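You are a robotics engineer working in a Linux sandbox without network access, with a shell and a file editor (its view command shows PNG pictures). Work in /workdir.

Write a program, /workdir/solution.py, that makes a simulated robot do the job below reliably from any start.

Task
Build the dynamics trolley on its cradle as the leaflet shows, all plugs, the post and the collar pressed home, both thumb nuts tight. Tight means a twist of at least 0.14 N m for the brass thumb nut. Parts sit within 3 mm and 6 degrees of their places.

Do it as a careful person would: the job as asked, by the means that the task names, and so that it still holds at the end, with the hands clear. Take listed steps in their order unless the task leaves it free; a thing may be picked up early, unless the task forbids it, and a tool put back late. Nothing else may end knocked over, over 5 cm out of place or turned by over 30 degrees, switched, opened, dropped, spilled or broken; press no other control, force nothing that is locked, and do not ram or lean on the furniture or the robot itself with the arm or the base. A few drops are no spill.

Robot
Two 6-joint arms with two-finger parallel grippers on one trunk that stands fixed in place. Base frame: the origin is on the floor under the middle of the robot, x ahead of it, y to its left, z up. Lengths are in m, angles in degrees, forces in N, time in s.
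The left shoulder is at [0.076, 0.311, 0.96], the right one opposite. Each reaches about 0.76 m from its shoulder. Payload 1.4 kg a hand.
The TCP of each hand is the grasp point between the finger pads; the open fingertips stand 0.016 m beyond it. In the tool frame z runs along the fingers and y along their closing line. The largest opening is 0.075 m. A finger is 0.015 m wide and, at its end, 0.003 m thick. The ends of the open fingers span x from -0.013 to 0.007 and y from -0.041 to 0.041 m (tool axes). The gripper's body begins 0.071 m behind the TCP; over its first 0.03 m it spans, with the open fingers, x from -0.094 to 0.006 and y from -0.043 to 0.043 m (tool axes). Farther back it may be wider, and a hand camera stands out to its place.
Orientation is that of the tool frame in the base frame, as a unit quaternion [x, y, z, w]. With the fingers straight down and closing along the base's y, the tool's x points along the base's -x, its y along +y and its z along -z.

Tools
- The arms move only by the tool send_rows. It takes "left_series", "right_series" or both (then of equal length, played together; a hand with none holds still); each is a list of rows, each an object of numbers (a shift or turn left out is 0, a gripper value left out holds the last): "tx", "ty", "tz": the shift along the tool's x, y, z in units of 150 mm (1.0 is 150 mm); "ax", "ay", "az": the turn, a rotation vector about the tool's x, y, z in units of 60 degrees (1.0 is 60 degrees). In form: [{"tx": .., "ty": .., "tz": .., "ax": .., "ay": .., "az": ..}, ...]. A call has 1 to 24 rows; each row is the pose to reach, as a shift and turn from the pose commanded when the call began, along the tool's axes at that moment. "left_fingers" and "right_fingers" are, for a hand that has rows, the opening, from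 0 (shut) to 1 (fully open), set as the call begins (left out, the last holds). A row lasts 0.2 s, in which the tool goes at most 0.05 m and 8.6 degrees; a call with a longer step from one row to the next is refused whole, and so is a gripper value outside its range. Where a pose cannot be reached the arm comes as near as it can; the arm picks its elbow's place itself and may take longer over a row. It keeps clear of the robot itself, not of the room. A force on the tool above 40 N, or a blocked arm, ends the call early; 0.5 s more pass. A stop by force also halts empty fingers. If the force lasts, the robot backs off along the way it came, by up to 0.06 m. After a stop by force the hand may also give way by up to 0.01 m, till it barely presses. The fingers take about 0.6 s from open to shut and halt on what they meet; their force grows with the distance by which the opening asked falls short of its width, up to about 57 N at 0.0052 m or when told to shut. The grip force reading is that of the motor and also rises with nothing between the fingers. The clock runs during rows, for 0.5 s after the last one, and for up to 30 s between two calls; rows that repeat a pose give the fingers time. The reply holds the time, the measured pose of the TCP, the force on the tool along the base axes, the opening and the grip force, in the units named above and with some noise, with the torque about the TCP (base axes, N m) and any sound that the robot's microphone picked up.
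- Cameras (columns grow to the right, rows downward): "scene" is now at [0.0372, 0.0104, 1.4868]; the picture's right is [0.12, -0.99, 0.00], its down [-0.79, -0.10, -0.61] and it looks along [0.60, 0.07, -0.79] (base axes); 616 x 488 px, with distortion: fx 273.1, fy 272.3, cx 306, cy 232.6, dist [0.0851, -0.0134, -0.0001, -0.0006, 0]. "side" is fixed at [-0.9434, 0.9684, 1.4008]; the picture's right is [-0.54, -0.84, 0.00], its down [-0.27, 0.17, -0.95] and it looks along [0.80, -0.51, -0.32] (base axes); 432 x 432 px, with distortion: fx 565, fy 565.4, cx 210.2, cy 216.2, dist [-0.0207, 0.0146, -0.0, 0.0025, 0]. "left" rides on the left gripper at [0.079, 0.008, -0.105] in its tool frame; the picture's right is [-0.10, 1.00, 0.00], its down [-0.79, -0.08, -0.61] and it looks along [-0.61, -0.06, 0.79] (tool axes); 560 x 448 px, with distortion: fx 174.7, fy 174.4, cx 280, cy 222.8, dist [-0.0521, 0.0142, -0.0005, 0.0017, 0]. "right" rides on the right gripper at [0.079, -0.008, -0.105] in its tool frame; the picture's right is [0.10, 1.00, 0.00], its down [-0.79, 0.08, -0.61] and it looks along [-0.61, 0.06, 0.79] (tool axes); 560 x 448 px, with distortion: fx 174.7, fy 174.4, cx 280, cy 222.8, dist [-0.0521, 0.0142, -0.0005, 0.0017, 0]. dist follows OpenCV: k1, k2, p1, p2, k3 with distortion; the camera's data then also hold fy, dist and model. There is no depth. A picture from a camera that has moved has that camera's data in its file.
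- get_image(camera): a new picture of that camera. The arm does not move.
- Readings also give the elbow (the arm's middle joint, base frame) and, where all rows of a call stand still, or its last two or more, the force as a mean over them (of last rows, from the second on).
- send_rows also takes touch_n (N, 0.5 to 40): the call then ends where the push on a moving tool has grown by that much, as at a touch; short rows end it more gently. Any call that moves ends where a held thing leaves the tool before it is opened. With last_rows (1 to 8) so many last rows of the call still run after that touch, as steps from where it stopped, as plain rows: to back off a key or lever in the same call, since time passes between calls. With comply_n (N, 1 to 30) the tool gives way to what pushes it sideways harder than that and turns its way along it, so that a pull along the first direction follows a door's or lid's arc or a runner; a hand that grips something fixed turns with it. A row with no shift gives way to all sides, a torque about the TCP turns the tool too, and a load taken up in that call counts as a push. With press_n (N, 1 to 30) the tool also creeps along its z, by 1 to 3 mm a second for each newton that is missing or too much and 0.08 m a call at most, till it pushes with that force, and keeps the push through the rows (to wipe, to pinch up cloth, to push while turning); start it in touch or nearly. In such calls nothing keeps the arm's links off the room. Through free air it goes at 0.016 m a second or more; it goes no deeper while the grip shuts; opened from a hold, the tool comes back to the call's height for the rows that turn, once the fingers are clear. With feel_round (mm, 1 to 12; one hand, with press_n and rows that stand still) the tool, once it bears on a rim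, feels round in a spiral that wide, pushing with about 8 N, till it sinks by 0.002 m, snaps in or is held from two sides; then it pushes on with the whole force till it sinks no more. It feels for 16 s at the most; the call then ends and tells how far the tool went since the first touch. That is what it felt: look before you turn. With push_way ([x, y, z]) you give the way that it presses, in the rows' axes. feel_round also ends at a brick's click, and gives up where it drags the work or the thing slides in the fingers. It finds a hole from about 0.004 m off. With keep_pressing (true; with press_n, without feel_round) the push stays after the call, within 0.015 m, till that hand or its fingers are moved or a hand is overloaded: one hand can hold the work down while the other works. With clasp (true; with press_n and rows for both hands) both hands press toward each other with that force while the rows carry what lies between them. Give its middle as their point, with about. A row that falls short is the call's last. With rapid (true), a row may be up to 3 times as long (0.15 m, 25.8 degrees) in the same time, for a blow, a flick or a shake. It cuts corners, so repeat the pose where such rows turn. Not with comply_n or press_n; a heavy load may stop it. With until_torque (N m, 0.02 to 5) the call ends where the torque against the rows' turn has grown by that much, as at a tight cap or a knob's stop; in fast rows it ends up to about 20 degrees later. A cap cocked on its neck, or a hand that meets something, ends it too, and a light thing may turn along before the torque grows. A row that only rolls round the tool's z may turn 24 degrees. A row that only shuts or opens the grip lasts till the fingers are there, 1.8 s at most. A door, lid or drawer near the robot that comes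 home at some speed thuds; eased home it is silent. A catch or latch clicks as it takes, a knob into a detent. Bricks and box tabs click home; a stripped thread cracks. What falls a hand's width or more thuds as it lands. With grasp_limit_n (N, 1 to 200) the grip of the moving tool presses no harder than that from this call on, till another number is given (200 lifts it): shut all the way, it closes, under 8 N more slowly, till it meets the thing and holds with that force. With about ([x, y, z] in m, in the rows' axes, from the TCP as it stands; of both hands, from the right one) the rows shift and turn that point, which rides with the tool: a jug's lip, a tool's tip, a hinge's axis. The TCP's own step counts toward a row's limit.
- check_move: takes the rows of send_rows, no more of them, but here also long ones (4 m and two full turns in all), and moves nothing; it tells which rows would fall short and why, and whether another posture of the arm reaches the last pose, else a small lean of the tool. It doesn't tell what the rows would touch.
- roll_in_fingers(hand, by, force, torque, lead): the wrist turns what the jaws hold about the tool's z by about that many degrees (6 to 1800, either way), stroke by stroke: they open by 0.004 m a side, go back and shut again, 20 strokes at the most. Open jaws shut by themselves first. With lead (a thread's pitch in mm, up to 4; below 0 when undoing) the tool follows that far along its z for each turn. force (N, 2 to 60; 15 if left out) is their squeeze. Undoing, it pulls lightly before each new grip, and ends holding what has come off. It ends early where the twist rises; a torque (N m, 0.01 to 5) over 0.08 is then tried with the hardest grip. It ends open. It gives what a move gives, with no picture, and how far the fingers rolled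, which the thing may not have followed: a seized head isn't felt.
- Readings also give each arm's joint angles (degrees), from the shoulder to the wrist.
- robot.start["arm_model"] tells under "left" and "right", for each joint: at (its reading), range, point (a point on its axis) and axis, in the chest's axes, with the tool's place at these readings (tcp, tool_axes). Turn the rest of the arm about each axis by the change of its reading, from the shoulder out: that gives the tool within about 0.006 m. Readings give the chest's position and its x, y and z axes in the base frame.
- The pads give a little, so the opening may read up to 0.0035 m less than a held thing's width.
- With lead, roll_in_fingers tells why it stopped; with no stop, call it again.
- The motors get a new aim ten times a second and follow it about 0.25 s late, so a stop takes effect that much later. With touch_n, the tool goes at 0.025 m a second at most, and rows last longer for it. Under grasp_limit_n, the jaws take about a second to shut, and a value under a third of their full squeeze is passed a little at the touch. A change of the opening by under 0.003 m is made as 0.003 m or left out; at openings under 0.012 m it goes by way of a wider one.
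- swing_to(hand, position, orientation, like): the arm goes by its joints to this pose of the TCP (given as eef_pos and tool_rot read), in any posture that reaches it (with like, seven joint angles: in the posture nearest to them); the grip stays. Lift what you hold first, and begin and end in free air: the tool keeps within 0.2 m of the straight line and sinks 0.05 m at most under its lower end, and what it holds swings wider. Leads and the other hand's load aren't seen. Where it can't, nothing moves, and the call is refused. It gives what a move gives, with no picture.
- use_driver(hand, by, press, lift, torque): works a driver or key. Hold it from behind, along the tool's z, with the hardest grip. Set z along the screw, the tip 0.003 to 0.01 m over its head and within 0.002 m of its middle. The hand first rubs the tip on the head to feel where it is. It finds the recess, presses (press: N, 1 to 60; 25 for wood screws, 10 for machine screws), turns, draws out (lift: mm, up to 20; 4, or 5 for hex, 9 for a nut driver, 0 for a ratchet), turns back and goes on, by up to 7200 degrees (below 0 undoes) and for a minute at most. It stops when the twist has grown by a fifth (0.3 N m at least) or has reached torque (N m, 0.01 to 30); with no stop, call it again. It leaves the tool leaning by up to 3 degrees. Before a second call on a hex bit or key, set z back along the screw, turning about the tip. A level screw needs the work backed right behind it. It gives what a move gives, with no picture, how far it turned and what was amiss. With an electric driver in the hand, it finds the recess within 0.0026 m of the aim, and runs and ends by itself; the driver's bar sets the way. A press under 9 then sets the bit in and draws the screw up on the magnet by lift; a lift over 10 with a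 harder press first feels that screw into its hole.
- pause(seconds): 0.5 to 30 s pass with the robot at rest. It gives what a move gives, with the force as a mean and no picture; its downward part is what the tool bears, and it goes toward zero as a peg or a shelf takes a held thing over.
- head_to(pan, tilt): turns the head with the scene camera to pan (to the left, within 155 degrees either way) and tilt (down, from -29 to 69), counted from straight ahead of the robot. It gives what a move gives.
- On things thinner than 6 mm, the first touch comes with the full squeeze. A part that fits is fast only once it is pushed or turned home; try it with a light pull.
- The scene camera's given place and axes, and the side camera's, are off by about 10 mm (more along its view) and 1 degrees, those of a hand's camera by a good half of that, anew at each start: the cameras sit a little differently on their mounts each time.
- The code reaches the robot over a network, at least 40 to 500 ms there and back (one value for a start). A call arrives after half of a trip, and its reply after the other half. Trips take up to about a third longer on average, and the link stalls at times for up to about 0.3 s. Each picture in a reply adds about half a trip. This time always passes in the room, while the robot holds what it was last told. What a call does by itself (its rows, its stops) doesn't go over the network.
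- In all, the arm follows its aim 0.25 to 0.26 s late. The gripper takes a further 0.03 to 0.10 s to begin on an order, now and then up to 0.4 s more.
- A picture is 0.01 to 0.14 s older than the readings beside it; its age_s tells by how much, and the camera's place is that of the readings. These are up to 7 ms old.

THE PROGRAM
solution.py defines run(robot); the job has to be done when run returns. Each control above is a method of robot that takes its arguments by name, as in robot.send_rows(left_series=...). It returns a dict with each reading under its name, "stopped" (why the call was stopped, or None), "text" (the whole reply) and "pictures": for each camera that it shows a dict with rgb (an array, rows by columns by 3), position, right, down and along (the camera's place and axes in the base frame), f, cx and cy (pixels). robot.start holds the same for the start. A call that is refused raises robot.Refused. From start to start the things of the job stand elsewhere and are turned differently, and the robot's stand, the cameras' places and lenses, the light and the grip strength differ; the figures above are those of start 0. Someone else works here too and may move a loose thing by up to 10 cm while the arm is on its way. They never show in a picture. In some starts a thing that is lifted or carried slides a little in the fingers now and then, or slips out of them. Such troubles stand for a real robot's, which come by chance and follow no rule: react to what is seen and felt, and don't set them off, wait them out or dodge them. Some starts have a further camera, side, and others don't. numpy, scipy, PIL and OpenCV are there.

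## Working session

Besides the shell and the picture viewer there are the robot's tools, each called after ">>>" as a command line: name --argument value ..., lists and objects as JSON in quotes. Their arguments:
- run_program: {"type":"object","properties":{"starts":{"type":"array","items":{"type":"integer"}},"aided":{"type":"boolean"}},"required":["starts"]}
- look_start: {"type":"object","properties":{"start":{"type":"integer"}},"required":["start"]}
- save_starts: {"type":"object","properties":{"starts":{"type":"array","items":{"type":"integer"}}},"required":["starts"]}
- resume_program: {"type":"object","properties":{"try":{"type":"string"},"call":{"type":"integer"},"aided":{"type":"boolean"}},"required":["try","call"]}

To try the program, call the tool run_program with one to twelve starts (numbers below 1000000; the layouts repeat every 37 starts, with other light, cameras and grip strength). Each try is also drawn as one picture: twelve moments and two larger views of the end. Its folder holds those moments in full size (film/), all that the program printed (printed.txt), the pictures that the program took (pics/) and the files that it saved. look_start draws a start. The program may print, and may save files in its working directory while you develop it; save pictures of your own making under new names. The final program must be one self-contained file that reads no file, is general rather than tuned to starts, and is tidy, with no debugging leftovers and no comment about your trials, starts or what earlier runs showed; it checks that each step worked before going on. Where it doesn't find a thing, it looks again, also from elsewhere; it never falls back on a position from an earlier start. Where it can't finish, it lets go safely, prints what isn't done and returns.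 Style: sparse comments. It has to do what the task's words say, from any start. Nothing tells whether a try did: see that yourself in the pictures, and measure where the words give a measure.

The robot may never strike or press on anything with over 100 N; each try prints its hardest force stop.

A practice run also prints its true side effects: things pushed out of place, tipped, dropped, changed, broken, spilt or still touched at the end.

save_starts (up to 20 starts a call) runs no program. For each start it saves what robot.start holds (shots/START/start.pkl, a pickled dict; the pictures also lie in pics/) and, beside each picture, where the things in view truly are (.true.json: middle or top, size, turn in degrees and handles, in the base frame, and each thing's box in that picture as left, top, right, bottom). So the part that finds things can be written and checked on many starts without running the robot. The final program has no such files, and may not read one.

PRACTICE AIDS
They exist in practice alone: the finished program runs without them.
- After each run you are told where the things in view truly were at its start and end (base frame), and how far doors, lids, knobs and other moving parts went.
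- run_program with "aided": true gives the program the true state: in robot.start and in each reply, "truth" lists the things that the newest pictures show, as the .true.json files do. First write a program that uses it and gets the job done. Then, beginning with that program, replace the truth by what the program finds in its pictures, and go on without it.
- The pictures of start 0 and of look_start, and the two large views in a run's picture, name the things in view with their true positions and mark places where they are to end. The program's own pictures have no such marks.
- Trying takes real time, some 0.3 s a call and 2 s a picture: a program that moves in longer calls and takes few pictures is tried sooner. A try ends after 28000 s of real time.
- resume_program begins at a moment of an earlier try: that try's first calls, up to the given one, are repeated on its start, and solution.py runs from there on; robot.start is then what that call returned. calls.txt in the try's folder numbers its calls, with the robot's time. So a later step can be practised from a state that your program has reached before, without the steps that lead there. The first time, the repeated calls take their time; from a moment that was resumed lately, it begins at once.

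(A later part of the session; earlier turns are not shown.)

```bash
cd /workdir; cat src/j_build.py
```

```text
class Handler(Planner):
    """Picks parts up, passes them on and lays them down."""

    def holder(self, part):
        return part.parent if part.parent in self.hands else None

    def grip_on(self, part):
        hand = part.parent
        return Grip(hand, inv(part.local), hand.width)

    def way_out(self, hand, tool, width):
        """An opening, and the direction in which the open fingers get clear most freely."""
        options, back = [], -tool[:3, 2]
        inward = unit((hand.chain.points[0] - tool[:3, 3]) * (1, 1, 0))
        for play, way in itertools.product((PLAY, PLAY + 4, PLAY + 10), unit(np.array([EZ, EZ + back, back, back + 0.6 * inward]))):
            opening = min(max(width + play, 13), 75)
            tools = np.array([at(*way * d) @ tool for d in range(0, 46, 5)])
            gaps = self.gaps(tools, hand_points(hand.name, opening), 7)
            options.append((gaps.min() + 0.5 * gaps.mean() + 0.3 * min(hand.room(tools).min(), 8), opening, way))
        return max(options, key=lambda option: option[0])[1:]

    def let_go(self, hand):
        hand.held = None
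        opening, way = self.way_out(hand, hand.pose, max(hand.width, hand.opening - PLAY))
        self.relax(hand, opening)
        self.slide(hand, at(*way * 40) @ hand.pose, 8)

    def back_off(self, hand):
        """Leaves a part to the other hand."""
        hand.held = None
        self.relax(hand, max(hand.width + PLAY, hand.opening, 13))
        self.slide(hand, hand.pose @ at(z=-55), 8)

    def shut(self, hand, part, width, squeeze):
        self.relax(hand, 0, grasp_limit_n=squeeze)
        hand.width, hand.emptied = width, False
        for _ in range(3):
            if hand.opening > width + 1:
                self.relax(hand)
        if not self.grips_something(hand) or hand.opening > width + 2:
            raise Trouble(f'the {hand.name} fingers missed the {part.name}')

    @staticmethod
    def grips_something(hand):
        return hand.opening > hand.width - 4.5 and not (hand.emptied and hand.opening < 3)

    def close_on(self, part, grip, way):
        """Lines the open fingers up short of a part, goes in along the way and shuts them."""
        hand, tool = grip.hand, part.pose @ grip.pose
        near = at(*way * ((hand.pose[:3, 3] - tool[:3, 3]) @ way)) @ tool
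        self.settle(hand, near, apply(near, (0, 0, 12)), spread((1.2, 1.2, 2.5), 1.5), 3)
        self.slide(hand, tool, 6, free=False)
        if self.settle(hand, tool, apply(tool, (0, 0, 12)), spread((0.9, 0.9, 0.8), 1.5), 4) > 4:
            raise Trouble(f'the {hand.name} fingers do not get to the {part.name}')
        self.shut(hand, part, grip.width, part.kind.squeeze)
        hand.held = part

    def approach(self, part, grip):
        """Brings the open fingers close to a part that stands still and makes sure that it is there; returns their way out."""
        hand = grip.hand
        opening, way = self.way_out(hand, part.pose @ grip.pose, grip.width)
        self.travel(hand, at(*way * 45) @ part.pose @ grip.pose, opening)
        first = self.look(hand, *self.surroundings(part), part).get(part, 0)
        if first >= part.kind.shows:
            self.slide(hand, at(*way * 18) @ part.pose @ grip.pose)
        if first < part.kind.shows or self.look(hand, *self.surroundings(part), part).get(part, 1) < part.kind.shows - 0.1:
            raise Trouble(f'the {part.name} is not where it was')
        return way

    def grasp(self, part, grip):
        self.close_on(part, grip, self.approach(part, grip))
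        part.loosen(spread((0.4, 0.4, 0.1), (0.3, 0.3, 1)))
        self.look(grip.hand, *self.surroundings(part), part)
        part.attach(grip.hand)
        part.loosen(spread(0.25, 0.7))
        self.slide(grip.hand, at(z=32) @ grip.hand.pose, 6, free=False)
        part.loosen(spread((0.5, 0.1, 0.5), (0.3, 1.5, 0.3)), grip.hand.pose)

    def study(self, eyes, part, *others):
        """Looks at a held part and at other things, and follows the part if it has slid in the fingers."""
        hand = self.holder(part)
        if not self.grips_something(hand):
            raise Trouble(f'the {part.name} slipped out')
        for eye in eyes:
            self.look(eye, *others)
        guesses = [(part.local, spread((shift, 0.1, shift), (0.2, 3 * shift, 0.2))) for shift in (0.15, 2, 5)]
        guesses += [(at(z=10) @ turn(EY, a) @ at(z=-10) @ part.local, guesses[2][1]) for a in (-25, 25, -50, 50)]
        if self.locate(part, eyes, guesses, hand.pose) < 0.15 and len(eyes) > 1 and hand.opening < 3:
            hand.emptied = True
            raise Trouble(f'the {part.name} does not show in the fingers')

    def hand_over(self, part, grip):
        giver, taker = self.holder(part), grip.hand
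        pose = self.meeting(part, self.grip_on(part), grip)
        if pose is None:
            raise Trouble(f'the hands cannot meet at the {part.name}')
        self.travel(giver, pose @ inv(part.local))
        self.travel(taker, part.pose @ grip.pose @ at(z=-45), max(grip.width + PLAY, 13))
        self.study([giver, taker], part)
        if self.hands_gap(self.grip_on(part), grip) < 1:
            raise Trouble(f'the {part.name} has slid in the fingers')
        self.slide(taker, part.pose @ grip.pose @ at(z=-22))
        self.study([giver, taker], part)
        self.close_on(part, grip, -taker.pose[:3, 2])
        part.loosen(spread(0.3, 1))
        self.look(giver, part)
        self.look(taker, part)
        part.attach(taker)
        self.back_off(giver)
        part.loosen(spread(0.3, 1))
        self.study([taker, giver], part)

    def set_down(self, part):
        """Lays a held part on a free spot of the table."""
        hand, kind = self.holder(part), part.kind
        spots = np.array([(x, y, TABLE) for x in range(220, 480, 30) for y in range(-240, 241, 30)], float)
        free = self.gaps(np.eye(4), spots[:, None] + 12 * EZ, 150, [self.table]) - kind.shape.radius
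        spots = spots[np.argsort(-np.minimum(free, 40) - 0.03 * hand.side * spots[:, 1])[:8]]
        rests = [rest @ same for rest in resting_poses(kind) for same in kind.same]
        hanging = turn(EY, 180) @ part.local
        rests.append(at(*-apply(hanging, kind.shape.centre) * (1, 1, 0)) @ hanging)
        points, options = np.vstack([self.load_points(hand), hand_points(hand.name, hand.opening + PLAY)]), []
        for rest in rests:
            tool = rest @ inv(part.local)
            tool = at(z=0.5 - apply(tool, points)[:, 2].min()) @ tool
            drop = apply(tool @ part.local, kind.shape.corners)[:, 2].min()
            tools = np.array([at(*spot) @ turn(EZ, yaw) @ tool for spot in spots for yaw in range(0, 360, 20)])
            room = np.minimum(hand.room(tools), hand.room(at(z=40) @ tools))
            costs = 0.3 * drop + tool[2, 2] + 3 * (rest is rests[-1]) - 0.03 * np.minimum(room, 25)
            options += [(cost, T) for cost, T in zip(costs[room > 6], tools[room > 6])]
        for _, tool in sorted(options, key=lambda option: option[0])[:300]:
            if self.gaps(tool, points, 12, [self.table]) >= 12:
                self.travel(hand, at(z=35) @ tool)
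                self.slide(hand, tool, 5, free=False)
                part.attach(self.table)
                return self.let_go(hand)
        raise Trouble(f'there is no room to lay the {part.name} down')


class Fitter(Handler):
    """Sets held parts into their seats."""

    def watch(self, hand, part, tool):
        """Takes the free hand's camera to where it sees the seat from another side; returns that hand."""
        other, point = self.other(hand), apply(tool @ part.local, part.shape.centre)
        self.send(other, [other.aim], 13)
        tools, sights, lengths = self.viewpoints(other, point, 130, 0.03)
        own = unit(point - (tool @ hand.mount)[:3, 3])
        merits = norm(np.cross(sights, own)) * norm(sights[:, :2]) ** 0.5 / lengths
        points = apply(tools, np.vstack([hand_points(other.name, other.opening, False), (-44, 0, -150), (-44, 0, -200)]))
        merits *= (other.side * (points[..., 1] - point[1])).min(1) > -45
        for q in (hand.q, hand.joints(tool)):
            merits *= hand.shape.distance(apply(inv(hand.pose_at(q)), points), 25).min(1) >= 25
            merits *= norm(points[:, :, None] - hand.spheres(q)[7:]).min((1, 2)) > 70
        bodies, found = self.bodies(), []
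        wanted = [bodies.index(b) for b in self.family(part.carrier) + [part]]
        for k in np.argsort(-merits)[:min(np.count_nonzero(merits), 300)]:
            q = other.joints(tools[k])
            if (all(norm(sights[k] - sights[j]) > 0.15 for _, j in found)
                    and all(self.arms_gap(other, q, p, 22) >= 22 for p in (hand.q, hand.joints(tool)))
                    and self.clearance(other, [q], 20)[0] >= 20):
                scene = [(b.shape, tools[k] if b is other else b.pose) for b in bodies]
                outline = Outline(other.picture, tools[k] @ other.camera.local, scene, wanted)
                mine = outline.body == wanted[-1]
                near = ~mine & (norm(outline.points - point) < 60)
                found.append((merits[k] * np.sqrt(mine.sum() * near.sum()) * lengths[k] ** 0.5, k))
                if len(found) == 10:
                    break
        for _, k in sorted(found, reverse=True):
            path = self.route(other, other.joints(tools[k]), 0)
            if path:
                self.follow(other, path)
                return [other]
        return []

    def offset(self, part):
        """The part's shift off its seat along the world's axes, and its angle to it."""
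        seats = part.carrier.pose @ part.place @ part.kind.same
        seat = seats[np.argmax((seats[:, :3, :3] * part.pose[:3, :3]).sum((1, 2)))]
        turned = rotvec(seat[:3, :3].T @ part.pose[:3, :3])
        return part.pose[:3, 3] - seat[:3, 3], np.degrees(norm(turned[:2] if part.kind.round else turned))

    def height(self, part):
        return self.offset(part)[0][2]

    def is_started(self, part):
        shift, degrees = self.offset(part)
        return norm(shift[:2]) < 3 and degrees < 12 and shift[2] < part.travel - 3

    def is_home(self, part):
        shift, degrees = self.offset(part)
        return norm(shift[:2]) < 4 and degrees < 6 and shift[2] < (1.5 if part.kind.pressed else 3)

    def release(self, part):
        hand = self.holder(part)
        part.attach(part.carrier)
        self.let_go(hand)

    def insert(self, part):
        """Carries a held part to its seat and works it in; returns the hands that have it in view."""
        hand, grip = self.holder(part), self.grip_on(part)
        stand = Stand(self, hand, part, part.carrier.pose @ part.place, grip.pose[None], np.array([grip.width]), part.travel + 10, 1, True)
        cost, tool = stand.best(0)
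        if cost == np.inf:
            raise Trouble(f'the {part.name} cannot be set in with this grip')
        part.place = inv(part.carrier.pose) @ tool @ part.local
        self.travel(hand, at(z=part.travel + 17) @ tool)
        eyes = [hand] + self.watch(hand, part, tool)
        for back, span in ((0, 2.5), (2.5, 5.5), (1.5, 3.5), (3.5, 7.5)):
            if self.enter(part, eyes, back, span) and self.push_home(part, eyes):
                return eyes
            self.relax(hand)
            if self.height(part) < part.travel - 5:
                self.slide(hand, at(z=part.travel - self.height(part)) @ hand.pose, 4, free=False)
            self.sink(part, part.travel + 11)
            part.loosen(spread((0.5, 0.1, 0.5), (0.3, 2, 0.3)), hand.pose)
        raise Trouble(f'the {part.name} does not go in')

    def feelers(self, part):
        """Joint moves that take a held part 1 mm up, to the side and along, each of which can be made while it rests on something."""
        J, joints = self.holder(part).jacobian((part.carrier.pose @ part.place)[:3, 3]), np.eye(6)
        up = joints[1] / J[2, 1]
        along = max(((joints[j] - up * J[2, j]) * np.sign(J[2, j]) for j in (2, 3)),
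                    key=lambda move: norm(J[:2] @ move) / (abs(move[1]) + 0.1))
        moves = np.array([up, joints[0] / norm(J[:2, 0]), along / norm(J[:2] @ along)])
        return moves, moves[1:] @ J[:2].T

    def sink(self, part, height):
        """Brings a held part to a height with the shoulder alone, which does not go astray at a touch."""
        hand = self.holder(part)
        change = self.feelers(part)[0][0] * (height - self.height(part))
        self.follow(hand, [hand.q + change / 2, hand.q + change], free=False)

    def enter(self, part, eyes, back, span):
        """Lines the part up so far back of its seat, lowers it and feels along for the way in."""
        hand, travel, corner = self.holder(part), part.travel, part.kind.corner
        (up, _, _), (_, along) = self.feelers(part)
        shift, lean = np.r_[-back * along, travel], np.eye(4)
        if corner.any():
            # A block goes in with one corner low, which the walls then stop in the right place.
            seat = part.carrier.pose @ part.place
            ahead = np.copysign(1, along @ seat[:2, :2])
            shift, span, lean = np.r_[-2.2 * seat[:2, :2] @ ahead, travel], max(span, 6.5), part.kind.rocked(*ahead)

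        def ready(height):
            return hand.pose_at(hand.joints(at(*shift) @ part.carrier.pose @ part.place @ lean @ inv(part.local)) + height * up)

        self.study(eyes, part, *self.family(self.cradle))
        self.slide(hand, ready(7 + 2 * corner.any()), 5, free=False)
        self.study(eyes, part, *self.family(self.cradle))
        tool = ready(6 + 2 * corner.any())
        self.settle(hand, tool, (tool @ part.local)[:3, 3], spread((0.55, 0.55, 1.8), 1.0), 6)
        self.sink(part, travel - 5.5)
        return self.has_entered(part) or self.feel_along(part, span) or self.has_entered(part)

    def has_entered(self, part):
        hand = self.holder(part)
        if self.height(part) > part.travel - 3.5:
            self.push(hand, -(6 if part.kind.pressed else 2.5) * EZ, part.pose[:3, 3])
            self.relax(hand)
        return self.height(part) < part.travel - 3.5

    def feel_along(self, part, span, strokes=8):
        """Draws the resting part from side to side and slowly along; returns whether it dropped in."""
        hand, (moves, ways) = self.holder(part), self.feelers(part)
        start, drag, lag = ways[1] @ self.offset(part)[0][:2], 3.0, 0.0
        for k in range(1, strokes + 1):
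            way = (-1) ** k
            goal = np.array([2.8 * way, start + span * k / strokes])
            gap = goal - ways @ self.offset(part)[0][:2]
            change = np.array([-5, gap[0] + way * drag, max(gap[1] + lag, 0)]) @ moves
            self.send(hand, [hand.q + hand.bias + change + np.sign(change) * hand.friction(hand.q)] * 2)
            shift = self.offset(part)[0]
            if shift[2] < part.travel - 4.5:
                return True
            gap = goal - ways @ shift[:2]
            drag, lag = np.clip(drag + 0.6 * way * gap[0], 0, 12), np.clip(lag + 0.6 * gap[1], -2, 8)
        return False

    def push_home(self, part, eyes):
        """Takes a part that has entered down to its seat; returns whether it may be let go."""
        hand = self.holder(part)
        if self.height(part) > 5.5 or not part.kind.pressed:
            self.slide(hand, at(z=-1) @ part.carrier.pose @ part.place @ inv(part.local), 4, free=False)
        if part.kind.pressed:
            self.press(hand, part, part.pose[:3, 3])
            if part.snapped:
                return True
        else:
            self.push(hand, -3 * EZ, part.pose[:3, 3])
            self.relax(hand)
            if self.height(part) < 2:
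                return True
        part.loosen(spread((0.7, 0.2, 1.5), (0.5, 3, 0.5)), hand.pose)
        self.study(eyes, part, *self.family(self.cradle))
        return self.is_started(part) if part.kind.pressed else self.height(part) < 3

    def press(self, hand, part, point):
        """Pushes down on a part, ever harder, till it snaps home."""
        outward = unit((point - hand.chain.points[0]) * (1, 1, 0))
        for size in (11, 15, 19, 22, 25, 28):
            # The arm counts as blocked when its aim lies too deep; a push that leans outward needs less depth.
            for force in (size * (slant * outward - EZ) for slant in (0, 0.12, 0.25, -0.15)):
                aim = self.push_aim(hand, force, point)
                depth = unstep(inv(hand.chain.pose(hand.q)) @ hand.chain.pose(aim))
                if norm(depth[:3]) < 215 and np.degrees(norm(depth[3:])) < 35 and hand.chain.room(aim, 17) > 1:
                    break
            else:
                break
            self.push(hand, force, point)
            if part.snapped or norm(hand.force) > 33:
                break
        for size in (1.5, 0):
            self.push(hand, -size * EZ, point)

    def poke(self, part, choice):
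        """Presses a part that stands in its seat home with the fingertips."""
        top = (part.carrier.pose @ part.place)[:3, 3] + part.kind.shape.high[:, 2].max() * EZ
        opening, options = part.kind.poke, []
        tips = np.array([(x, 0, 16) for x in (-4.7, 5.8)])
        leans = np.array([turn(EZ, yaw) @ turn(EY, 180 - lean) for yaw in range(0, 360, 15) for lean in range(-60, 61, 10)])
        ends = apply(leans, tips)
        lowest = np.where(np.abs(ends[:, :1, 2] - ends[:, 1:, 2]) < 1, ends.mean(1), ends[np.arange(len(ends)), ends[..., 2].argmin(1)])
        leans[:, :3, 3] = top - lowest
        for hand in self.hands:
            room = np.minimum(hand.room(leans), hand.room(at(z=30) @ leans))
            tools, room = leans[room > 4], room[room > 4]
            if len(tools):
                gaps = self.gaps(tools, hand_points(hand.name, opening), 5, [part])
                costs = 2 * tools[:, 2, 2] - 0.03 * np.minimum(room, 20) - 0.2 * gaps + 0.002 * norm(top - hand.chain.points[0])
                costs += 0.1 * np.abs(hand.joints(tools)[:, 5]) + 0.5 * choice * self.belief.random.random(len(costs))
                options += [(cost, hand, T) for cost, T in zip(costs[gaps > 1.5], tools[gaps > 1.5])]
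        if not options:
            raise Trouble(f'no fingertip gets at the {part.name}')
        _, hand, tool = min(options, key=lambda option: option[0])
        self.travel(hand, at(z=self.height(part) + 30) @ tool, 25)
        self.look(hand, *self.family(self.cradle))
        top_now = apply(part.pose, part.kind.shape.high[:, 2].max() * EZ)
        tool, point = at(*top_now - top) @ tool, apply(inv(tool), top)
        up = np.eye(6)[1] / hand.jacobian(top_now)[2, 1]
        ready = hand.pose_at(hand.joints(tool) + 6 * up)
        self.slide(hand, ready, 6, opening=opening)
        self.settle(hand, ready, apply(ready, point), spread((0.8, 0.8, 2), 2.5), 4)
        self.follow(hand, [hand.q - 5 * up, hand.q - 10 * up], free=False)
        self.press(hand, part, apply(hand.pose, point))
        self.slide(hand, at(z=35) @ hand.pose, 8, free=False)
        self.relax(hand, 25)
        return hand

    def review(self, part, eyes):
        """Looks how a part has come to rest at its seat; returns how well it shows."""
        self.chassis.loosen(spread((0.3, 0.3, 0.05), (0.05, 0.05, 0.2)))
        for eye in eyes:
            self.look(eye, *self.surroundings(part))
        guesses = [(part.local, spread((0.7, 0.7, 1.5), 2)), (part.place, spread(0.5, 1)), (part.local, spread(4, 8))]
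        return self.locate(part, eyes, guesses)

    def confirm(self, part, eyes):
        """Sees that a part which has been let go is home, and presses it again if it has not snapped."""
        score = 1 if part.snapped else self.review(part, eyes)
        for choice in range(2):
            if part.kind.pressed and not part.snapped and self.is_started(part):
                hand = self.poke(part, choice)
                score = 1 if part.snapped else self.review(part, [hand])
        if part.kind.pressed:
            home = part.snapped or self.is_home(part) and score > part.kind.shows
        else:
            home = self.is_home(part) or score < 0.3
        if not home:
            raise Trouble(f'the {part.name} is not home')
        part.put(part.carrier, part.place, spread(0.4, 0.5))
        part.seated = True
```

```bash
cd /workdir; cat src/k_turn.py src/l_run.py; cat dev/lib.py dev/go.py dev/lg.sh
```

```text
class Turner(Fitter):
    """Screws the thumb nuts down."""

    THREAD, FULL_TURN, NOTCH = 5.8, 2150, 15
    # With this squeeze the pads slip at about 0.27 N m: well over what is asked, and too little to strip the thread.
    SQUEEZE, TIGHT = 42, 0.15

    def strokes(self, nut, seat):
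        """A hand, and its grips in the seat's frame along the longest clockwise stroke that it can make."""
        poses, widths, costs, _ = nut.kind.grips
        chosen = np.flatnonzero((poses[:, 2, 2] < -0.3) & (costs < costs.min() + 1))
        best, count = (-np.inf, None, None), len(nut.kind.same)
        for hand in self.hands:
            stand = Stand(self, hand, nut, seat, poses[chosen], widths[chosen] + 4, 6, 1)
            for n, i in enumerate(chosen):
                ring = np.tile(stand.costs[n], 2)
                for first, length in itertools.product(range(count), range(4, 12)):
                    merit = length - 1.5 * ring[first:first + length].max() - 2 * costs[i]
                    if merit > best[0]:
                        tools = stand.tools[n, (first + np.arange(length)[::-1]) % count]
                        gap = self.gaps(tools, hand_points(hand.name, widths[i] + PLAY + 4), 6.5, [nut]).min()
                        steady = np.abs(np.diff(hand.joints(tools), axis=0)).max() < 1
                        merit -= 0.7 * (6.5 - gap)
                        if steady and gap > 2.5 and merit > best[0]:
                            best = merit, hand, inv(seat) @ tools
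        if best[1] is None:
            raise Trouble('no hand can turn the nut')
        return best[1:]

    def nut_place(self, nut, turned):
        return at(z=-self.THREAD * min(turned / self.FULL_TURN, 1)) @ nut.place

    def arc(self, hand, nut, grips, advance):
        """Joint angles along a stroke, which follows the thread and bears down a little."""
        places = [self.nut_place(nut, nut.turned + advance * k) for k in range(len(grips))]
        return list(hand.joints(at(z=-0.5) @ nut.carrier.pose @ np.array(places) @ grips))

    def twists(self, hand, nut, path):
        """Makes a stroke notch by notch and yields the clockwise twist that the joints give at each."""
        for before, q in zip(path, path[1:]):
            self.follow(hand, list(np.linspace(before, q, 4)[1:]), free=False)
            yield (hand.torque + np.cross(hand.pose[:3, 3] - nut.pose[:3, 3], hand.force) / 1000)[2]

    def tighten(self, nut):
        hand, grips = self.strokes(nut, nut.carrier.pose @ self.nut_place(nut, np.inf))
        width, sweep = nut.kind.grips[1][0], self.NOTCH * (len(grips) - 1)
        self.approach(nut, Grip(hand, grips[0], width + 4))
        self.slide(hand, nut.pose @ grips[0], 7, opening=width + PLAY + 4)

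        def rewind():
            self.relax(hand, width + PLAY + 4)
            self.follow(hand, self.arc(hand, nut, grips, 0)[-2::-1])

        def take_hold():
            nut.local = self.nut_place(nut, nut.turned)
            if nut.turned % 500 < sweep:
                self.look(hand, *self.surroundings(nut))
            tool = nut.pose @ grips[0]
            self.settle(hand, tool, apply(tool, (0, 0, 12)), spread(1.3, 2), 3)
            self.shut(hand, nut, width, self.SQUEEZE)

        while nut.turned + sweep < self.FULL_TURN:
            take_hold()
            self.follow(hand, self.arc(hand, nut, grips, self.NOTCH)[1:], free=False)
            nut.turned += sweep
            rewind()
        # Strokes with open fingers tell how much of the twist is the joints' own friction.
        idle = []
        for _ in range(2):
            idle.append(list(self.twists(hand, nut, self.arc(hand, nut, grips, 0))))
            rewind()
        wanted = self.TIGHT + min(0.4 * np.std(np.subtract(*idle)), 0.05)
        felt, limit, end = [], nut.turned + sweep + 450, np.inf
        while nut.turned < min(end, limit):
            take_hold()
            for twist, friction in zip(self.twists(hand, nut, self.arc(hand, nut, grips, self.NOTCH)), np.mean(idle, 0)):
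                nut.turned += self.NOTCH
                felt.append(twist - friction)
                if end == np.inf and len(felt) >= 3 and np.mean(felt[-3:]) > wanted:
                    end = max(nut.turned + self.NOTCH, self.FULL_TURN + 75)
                if nut.turned >= end:
                    break
            else:
                rewind()
        self.let_go(hand)
        nut.put(nut.carrier, self.nut_place(nut, np.inf), spread((0.3, 0.3, 2.5), 0.5))
        self.look(hand, *self.family(self.cradle))
        left = self.height(nut) + self.THREAD
        if end == np.inf or left > 2.5:
            nut.turned = self.FULL_TURN * np.clip(1 - left / self.THREAD, 0, 0.9)
            raise Trouble('the nut is not tight')
        nut.put(nut.carrier, self.nut_place(nut, np.inf), spread(0.3, 0.5))
class Builder(Turner):
    """Works through the leaflet and deals with what goes wrong."""

    ATTEMPTS = 6

    def __init__(self, robot):
        super().__init__(robot)
        self.todo = list(STEPS)

    def bring(self, part, attempt):
        """Takes a part from wherever it is to its seat; returns the hands that have it in view."""
        whim, grips = 0.5 * attempt, None
        if self.holder(part):
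            if attempt % 3 != 2:
                _, grips = self.plan(part, self.grip_on(part), whim)
            if grips is None:
                self.set_down(part)
        if part.snapped:
            return []
        if grips is None:
            if attempt or not part.found:
                eye = self.refind(part)
                if self.is_home(part) or part.kind.pressed and self.is_started(part) and attempt < 3:
                    return [eye]
            _, grips = self.plan(part, None, whim)
            if grips is None:
                raise Trouble(f'no grip brings the {part.name} to its place')
            self.grasp(part, grips[0])
        for grip in grips[1:]:
            self.hand_over(part, grip)
        eyes = self.insert(part)
        self.release(part)
        return eyes

    def withdraw(self):
        """Gets both hands into free air, whatever they were doing."""
        for hand in self.hands:
            self.relax(hand)
            if not hand.synced:
                with contextlib.suppress(Trouble):
                    self.swing(hand, hand.q + hand.bias)
            if hand.held and hand.held.parent is hand and not self.grips_something(hand):
                self.lose(hand.held, hand.pose[:3, 3])
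            if hand.held and hand.held.parent is not hand:
                hand.held = None
        for hand in sorted(self.hands, key=lambda hand: hand.held is not None):
            other, part = self.other(hand), hand.held
            if not part and other.held and norm(hand.pose[:3, 3] - other.pose[:3, 3]) < 150:
                self.back_off(hand)
            elif part and (part.snapped or part.kind.pressed and self.is_started(part)):
                self.release(part)
            elif self.clearance(hand, [hand.q], 10)[0] < 10:
                if part:
                    self.slide(hand, at(z=part.travel + 10) @ hand.pose, 6, free=False)
                else:
                    self.let_go(hand)

    def persist(self, what, action):
        """Calls an action with the number of the attempt till it works."""
        for attempt in range(self.ATTEMPTS):
            try:
                if attempt:
                    self.withdraw()
                return action(attempt)
            except FAULTS as trouble:
                print(f'{what.capitalize()}, attempt {attempt + 1}: {trouble}.')
        raise Trouble(f'{what} failed')

    def mount(self, name, carrier, place, travel):
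        part = self.current = min((p for p in self.parts if p.name == name and not p.seated), key=lambda p: not p.found)
        part.carrier, part.place, part.travel = next(b for b in self.things if b.name == carrier), place, travel

        def fit(attempt):
            eyes = self.bring(part, attempt) if not part.seated else []
            if not part.seated:
                self.confirm(part, eyes)
            for eye in eyes[1:]:
                self.travel(eye, eye.home)

        self.persist(f'fitting the {name}', fit)
        if name == 'nut':
            self.persist('tightening the nut', lambda attempt: self.tighten(part))

    def build(self):
        self.persist('looking round', lambda attempt: self.survey())
        while self.todo:
            self.mount(*self.todo[0])
            del self.todo[0]
        self.persist('parking the hands', lambda attempt: self.park())

    def give_up(self):
        """Lays down what is held and takes the hands away, as far as that can be done."""
        def lay_down():
            for part in filter(self.holder, self.parts):
                self.set_down(part)

        for action in (self.withdraw, lay_down, self.park):
            try:
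                action()
            except FAULTS as trouble:
                print(f'While clearing away: {trouble}.')


def run(robot):
    builder = Builder(robot)
    try:
        builder.build()
    except Trouble as trouble:
        builder.give_up()
        print(f'Stopped: {trouble}. Not done:', ', '.join(name for name, *_ in builder.todo) or 'parking the hands')
    else:
        print('The trolley is built.')
import sys,os,pickle,time,glob,traceback,json
sys.path.insert(0,'/workdir/dev')
for _f in sorted(glob.glob('/workdir/src/*.py')): exec(compile(open(_f).read(),_f,'exec'))
np.set_printoptions(precision=2,suppress=True,linewidth=170)
from show import grid,lab
from truth import things
def overlay(pic,cam,bodies,wanted,scale=3,box=None,flip=True):
    im=cv2.resize(np.clip(pic.rgb[...,::-1],0,255).astype(np.uint8),None,fx=scale,fy=scale,interpolation=cv2.INTER_CUBIC)
    o=Outline(pic,cam,[(b.shape,b.pose) for b in bodies],[bodies.index(b) for b in wanted],3)
    if len(o.uv):
        for (u,v),m in zip((o.uv+.5)*scale-.5,o.match()): cv2.circle(im,(int(u*16),int(v*16)),13,(0,255,0) if m>.3 else (255,0,255),-1,cv2.LINE_AA,4)
    if box: im=im[box[1]*scale:box[3]*scale,box[0]*scale:box[2]*scale]
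    return cv2.rotate(im,cv2.ROTATE_180) if flip else im
class Rec:
    """Records all calls."""
    def __init__(s,robot,n=0): s.robot=robot; s.start=robot.start; s.Refused=robot.Refused; s.log=[]; s.n=n; s.t=0; s.truth=s.last_truth=None
    def __getattr__(s,name):
        if name.startswith('__'): raise AttributeError(name)
        def f(**k):
            r=getattr(s.robot,name)(**k); s.n+=1; s.log.append((s.n,name,k,r)); s.t=r.get('time_s',s.t)
            if 'truth' in r: s.last_truth=r['truth']
            if 'truth' in r and name=='get_image': s.truth=r['truth']
            return r
        return f
    def save(s): pickle.dump((s.start,s.log),open('log.pkl','wb'))
class Replay:
    Refused=RuntimeError
    def __init__(s,run): s.start,s.log=pickle.load(open(glob.glob(f'/workdir/runs/{run}/log.pkl')[0],'rb')); s.i=0; s.n=0; s.t=0; s.truth=s.last_truth=None
    def __getattr__(s,name):
        if name.startswith('__'): raise AttributeError(name)
        def f(**k):
            n,nm,kk,r=s.log[s.i]; assert nm==name,(n,nm,name); s.i+=1; s.n=n; s.t=r.get('time_s',s.t)
            if 'truth' in r: s.last_truth=r['truth']
            if 'truth' in r and name=='get_image': s.truth=r['truth']
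            return r
        return f
def dump(c,name):
    r=c.robot; c.robot=None
    try:
        class P(pickle.Pickler):
            def persistent_id(s,o):
                for k,v in c.kinds.items():
                    if o is v: return ('kind',k)
                    if o is v.shape: return ('shape',k)
                if o is c.kinds: return ('kinds',0)
        for h in c.hands: h.picture._tones={}
        P(open(name,'wb')).dump(c)
    finally: c.robot=r
def load(name,robot=None):
    kinds=make_kinds()
    class U(pickle.Unpickler):
        def persistent_load(s,p): return kinds if p[0]=='kinds' else kinds[p[1]] if p[0]=='kind' else kinds[p[1]].shape
    c=U(open(name,'rb')).load(); c.robot=robot; return c
def fmt(v,n=1): return '['+' '.join(f'{x:.{n}f}' for x in np.ravel(v))+']'
def six(d): return fmt(d[:3])+fmt(np.degrees(d[3:]))
NAMES={'wheel set':'wheel set','ballast block':'ballast','trolley deck':'deck','brass mass':'brass mass','red mass':'red mass','timing card':'card','axle keeper':'keeper','brass thumb nut':'nut','mass post':'post','grip collar':'collar','card clip':'clip','red buffer':'buffer','tow hitch':'tow eye'}
def talkative(base):
    class Dev(base):
        def say(s,*a): print(f'#{s.robot.n} {s.robot.t:.0f}s',*a,flush=True)
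        def call(s,control,**k):
            r=super().call(control,**k)
            extra=[l for l in r['text'].split('\n') if l.strip() and not l.startswith(('time_s','left_','right_','chest','head')) and 'joints allow' not in l]
            if extra: s.say('   TEXT',' | '.join(extra)[:400],fmt(max((h.force for h in s.hands),key=norm)))
            return r
        def look(s,hand,*wanted):
            sc=super().look(hand,*wanted); s.compare()
            if wanted:
                p=s.current if s.current in wanted else None; first=wanted[0]
                if p or not (s.current and s.holder(s.current)): s.say(f'  look {hand.name[0]}',first.name,f'{sc.get(first,9):.2f}',*([p.name,f'{sc.get(p,9):.2f}'] if p else []))
                s.picture(hand,p or s.current or first,wanted)
            return sc
        def true(s,part,ref=None):
            ts=[t for t in s.robot.last_truth or [] if NAMES.get(t['name'])==part.name]
            if not ts: return 'T?'
            t=min(ts,key=lambda t:norm(np.array(t['centre'])*1000-part.middle))
            return 'T'+fmt(np.array(t['centre'])*1000-(part.middle if ref is None else ref))+f"/{t['tilt']}"
        def state(s,part):
            o=s.offset(part); h=s.holder(part)
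            return fmt(o[0])+f'{o[1]:.0f} '+s.true(part,apply(part.carrier.pose@part.place,part.shape.centre))+(' F'+fmt(h.force,0) if h else '')
        def locate(s,part,eyes,*a):
            before=part.local.copy(); t=time.time(); r=super().locate(part,eyes,*a)
            s.say('  locate',''.join(e.name[0] for e in eyes),f'{r:.2f}','moved',six(unstep(inv(before)@part.local)),s.true(part),f'{time.time()-t:.0f}s' if time.time()-t>4 else '')
            for e in eyes: s.picture(e,part,list(dict.fromkeys(s.family(s.cradle)+[part])),e.pn)
            return r
        def take_picture(s,hand):
            r=super().take_picture(hand)
            if hand: hand.pn=s.robot.n
            return r
        def sink(s,part,h):
            if h<part.travel: s.say('  ready',s.state(part))
            super().sink(part,h); s.say('  sunk',s.state(part))
        def has_entered(s,part):
            n=s.robot.n; r=super().has_entered(part)
            if s.robot.n>n: s.say('  pushed',r,s.state(part))
            return r
        def feel_along(s,part,*a):
            n=s.robot.n; r=super().feel_along(part,*a); s.say('  felt',r,s.robot.n-n,s.state(part)); return r
        def enter(s,part,eyes,*a):
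            r=super().enter(part,eyes,*a); s.say('ENTER',part.name,a,r,'lean',round(np.degrees(np.arccos(-eyes[0].pose[2,2]))),len(eyes)); return r
        def push(s,hand,force,point):
            super().push(hand,force,point)
            if norm(force)>8: s.say('  press',fmt(force,0),s.state(s.current),fmt(hand.force,0))
        def push_home(s,part,eyes):
            r=super().push_home(part,eyes); s.say('HOME',part.name,r,part.snapped,s.state(part)); return r
        def review(s,part,eyes):
            r=super().review(part,eyes); s.say('REVIEW',part.name,f'{r:.2f}',s.state(part)); return r
        def poke(s,part,*a):
            s.say('POKE',part.name); return super().poke(part,*a)
        def follow(s,hand,path,*a,**k):
            try: super().follow(hand,path,*a,**k)
            except Trouble: s.say('FOLLOW',fmt(np.degrees(path[-1])),fmt(np.degrees(hand.q-path[-1]))); raise
        def persist(s,what,action):
            def act(attempt):
                try: return action(attempt)
                except Exception as e:
                    s.say('TROUBLE',type(e).__name__,e,'<'.join(f.name+str(f.lineno) for f in traceback.extract_tb(e.__traceback__)[::-1] if 'lib.py' not in f.filename)); raise
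            return super().persist(what,act)
        def compare(s):
            told=s.__dict__.setdefault('_told',{})
            for t in s.robot.truth or []:
                ps=[p for p in s.parts if p.name==NAMES.get(t['name'])]
                if ps and all(p.found for p in ps) and s.robot.n>14:
                    d=min((np.array(t['centre'])*1000-apply(p.pose,p.shape.centre) for p in ps),key=norm)
                    if norm(d)>9 and norm(told.get(t['name'],0)-d)>6: s.say('  TRUTH',t['name'],fmt(d,0),t['centre'],t['yaw'],t['tilt']); told[t['name']]=d
        def settle(s,hand,*a,**k):
            n=s.robot.n; r=super().settle(hand,*a,**k)
            if r>1: s.say(f'  settle {r:.2f} in',s.robot.n-n)
            return r
        def picture(s,hand,p,wanted,n=None):
            n=n or s.robot.n
            os.makedirs('ov',exist_ok=True)
            uv=hand.picture.project(apply(inv(hand.camera.pose),apply(p.pose,p.shape.centre)))
            u,v=np.clip(uv,(90,70),hand.picture.size-(90,70)).astype(int)
            try: cv2.imwrite(f'ov/{n:04d}.jpg',lab(overlay(hand.picture,hand.camera.pose,s.bodies(),list(wanted),3,(u-90,v-70,u+90,v+70)),f'{n} {hand.name[0]} {p.name}'))
            except Exception as e: print(e)
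        def twists(s,*a):
            out=[]
            try:
                for t in super().twists(*a): out.append(t); yield t
            finally: s.say('  twists',fmt(out,2),a[1].turned,f'{a[0].opening:.1f}')
        def strokes(s,*a):
            h,g=super().strokes(*a); s.say('STROKES',h.name,len(g),round(np.degrees(np.arccos(-g[0,2,2])))); return h,g
        def close_on(s,part,grip,*a):
            try: super().close_on(part,grip,*a)
            finally: s.say('  closed',f'{grip.hand.opening:.1f}/{grip.width:.1f}',six(unstep(inv(part.pose@grip.pose)@grip.hand.pose)))
        def plan(s,part,*a):
            t=time.time(); r=super().plan(part,*a); s.focus=part
            lean=lambda T:round(np.degrees(np.arccos(np.clip(-T[2,2],-1,1))))
            s.say('PLAN',part.name,f'{r[0]:.1f}',[(g.hand.name[0],round(float(g.width)),lean(part.pose@g.pose)) for g in r[1] or []],f'{time.time()-t:.0f}s'); return r
        def inspect(s,part,spot):
            r=super().inspect(part,spot); s.say('inspect',part.name,fmt(spot),r,six(unstep(part.pose))); return r
    Dev.__qualname__=Dev.__name__='Dev'; globals()['Dev']=Dev
    return Dev
def sheet(run,ns,cols=3):
    d=glob.glob(f'/workdir/runs/{run}*')[0]
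    fs=[f for f in sorted(glob.glob(d+'/ov/*.jpg')) if int(f[-8:-4]) in ns]
    grid([cv2.imread(f) for f in fs],cols)
import contextlib
TOP=globals().get('Builder') or Turner
def refresh(c):
    c.cradle.shape=cradle_shape(); c.chassis.shape=chassis_shape()
@contextlib.contextmanager
def quiet():
    with open('log.txt','w') as f, contextlib.redirect_stdout(f): yield
    print(''.join(open('log.txt').readlines()[-1:])[:200])
def zoom(run,ns,cols=3,crop=(120,90,420,330),s=1):
    d=glob.glob(f'/workdir/runs/{run}*')[0]; ims=[]
    for n in ns:
        im=cv2.imread(f'{d}/ov/{n:04d}.jpg')[crop[1]:crop[3],crop[0]:crop[2]]; ims.append(lab(cv2.resize(im,None,fx=s,fy=s,interpolation=cv2.INTER_AREA if s<1 else cv2.INTER_CUBIC),n))
    grid(ims,cols)
"""python3 dev/go.py FIRST LAST [RUN CALL]: writes a dev solution.py"""
import sys,glob
a,b=sys.argv[1:3]
if len(sys.argv)>3:
    d=glob.glob(f'/workdir/runs/{sys.argv[3]}*')[0]
    init=f"r=Rec(robot,{sys.argv[4]}); c=load('{d}/s{sys.argv[4]}.pkl',r); refresh(c)"; first='pass'
else: init='r=Rec(robot); c=Dev(r)'; first="c.persist('survey',lambda a:c.survey()); c.say('surveyed'); dump(c,f's{r.n}.pkl')"
open('/workdir/solution.py','w').write(f'''import sys; sys.path.insert(0,'/workdir/dev')
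from lib import *
Dev=talkative(TOP)
def run(robot):
    {init}
    with quiet():
        try:
            {first}
            for k in range({a},{b}):
                c.mount(*STEPS[k]); c.say('DONE',k,STEPS[k][0]); dump(c,f's{{r.n}}.pkl')
            c.park()
        except Exception: traceback.print_exc(file=sys.stdout); dump(c,f'x{{r.n}}.pkl')
    r.save()
''')
#!/bin/bash
# lg.sh RUN FROM TO
awk -v a=$2 -v b=$3 '/^#/{n=substr($1,2)+0} n>=a&&n<=b' /workdir/runs/$1/log.txt | grep -v -E 'TEXT stops so far: [0-9]+ \[|^  File|^    ' | sed -E 's/^(#[0-9]+) [0-9]+s +/\1 /; s/ local  doubt.*//; s/ doubt.*//; s/the commanded pose is now the measured one//; s/-?\b0\.0([] ])/0\1/g' | cut -c1-170
```

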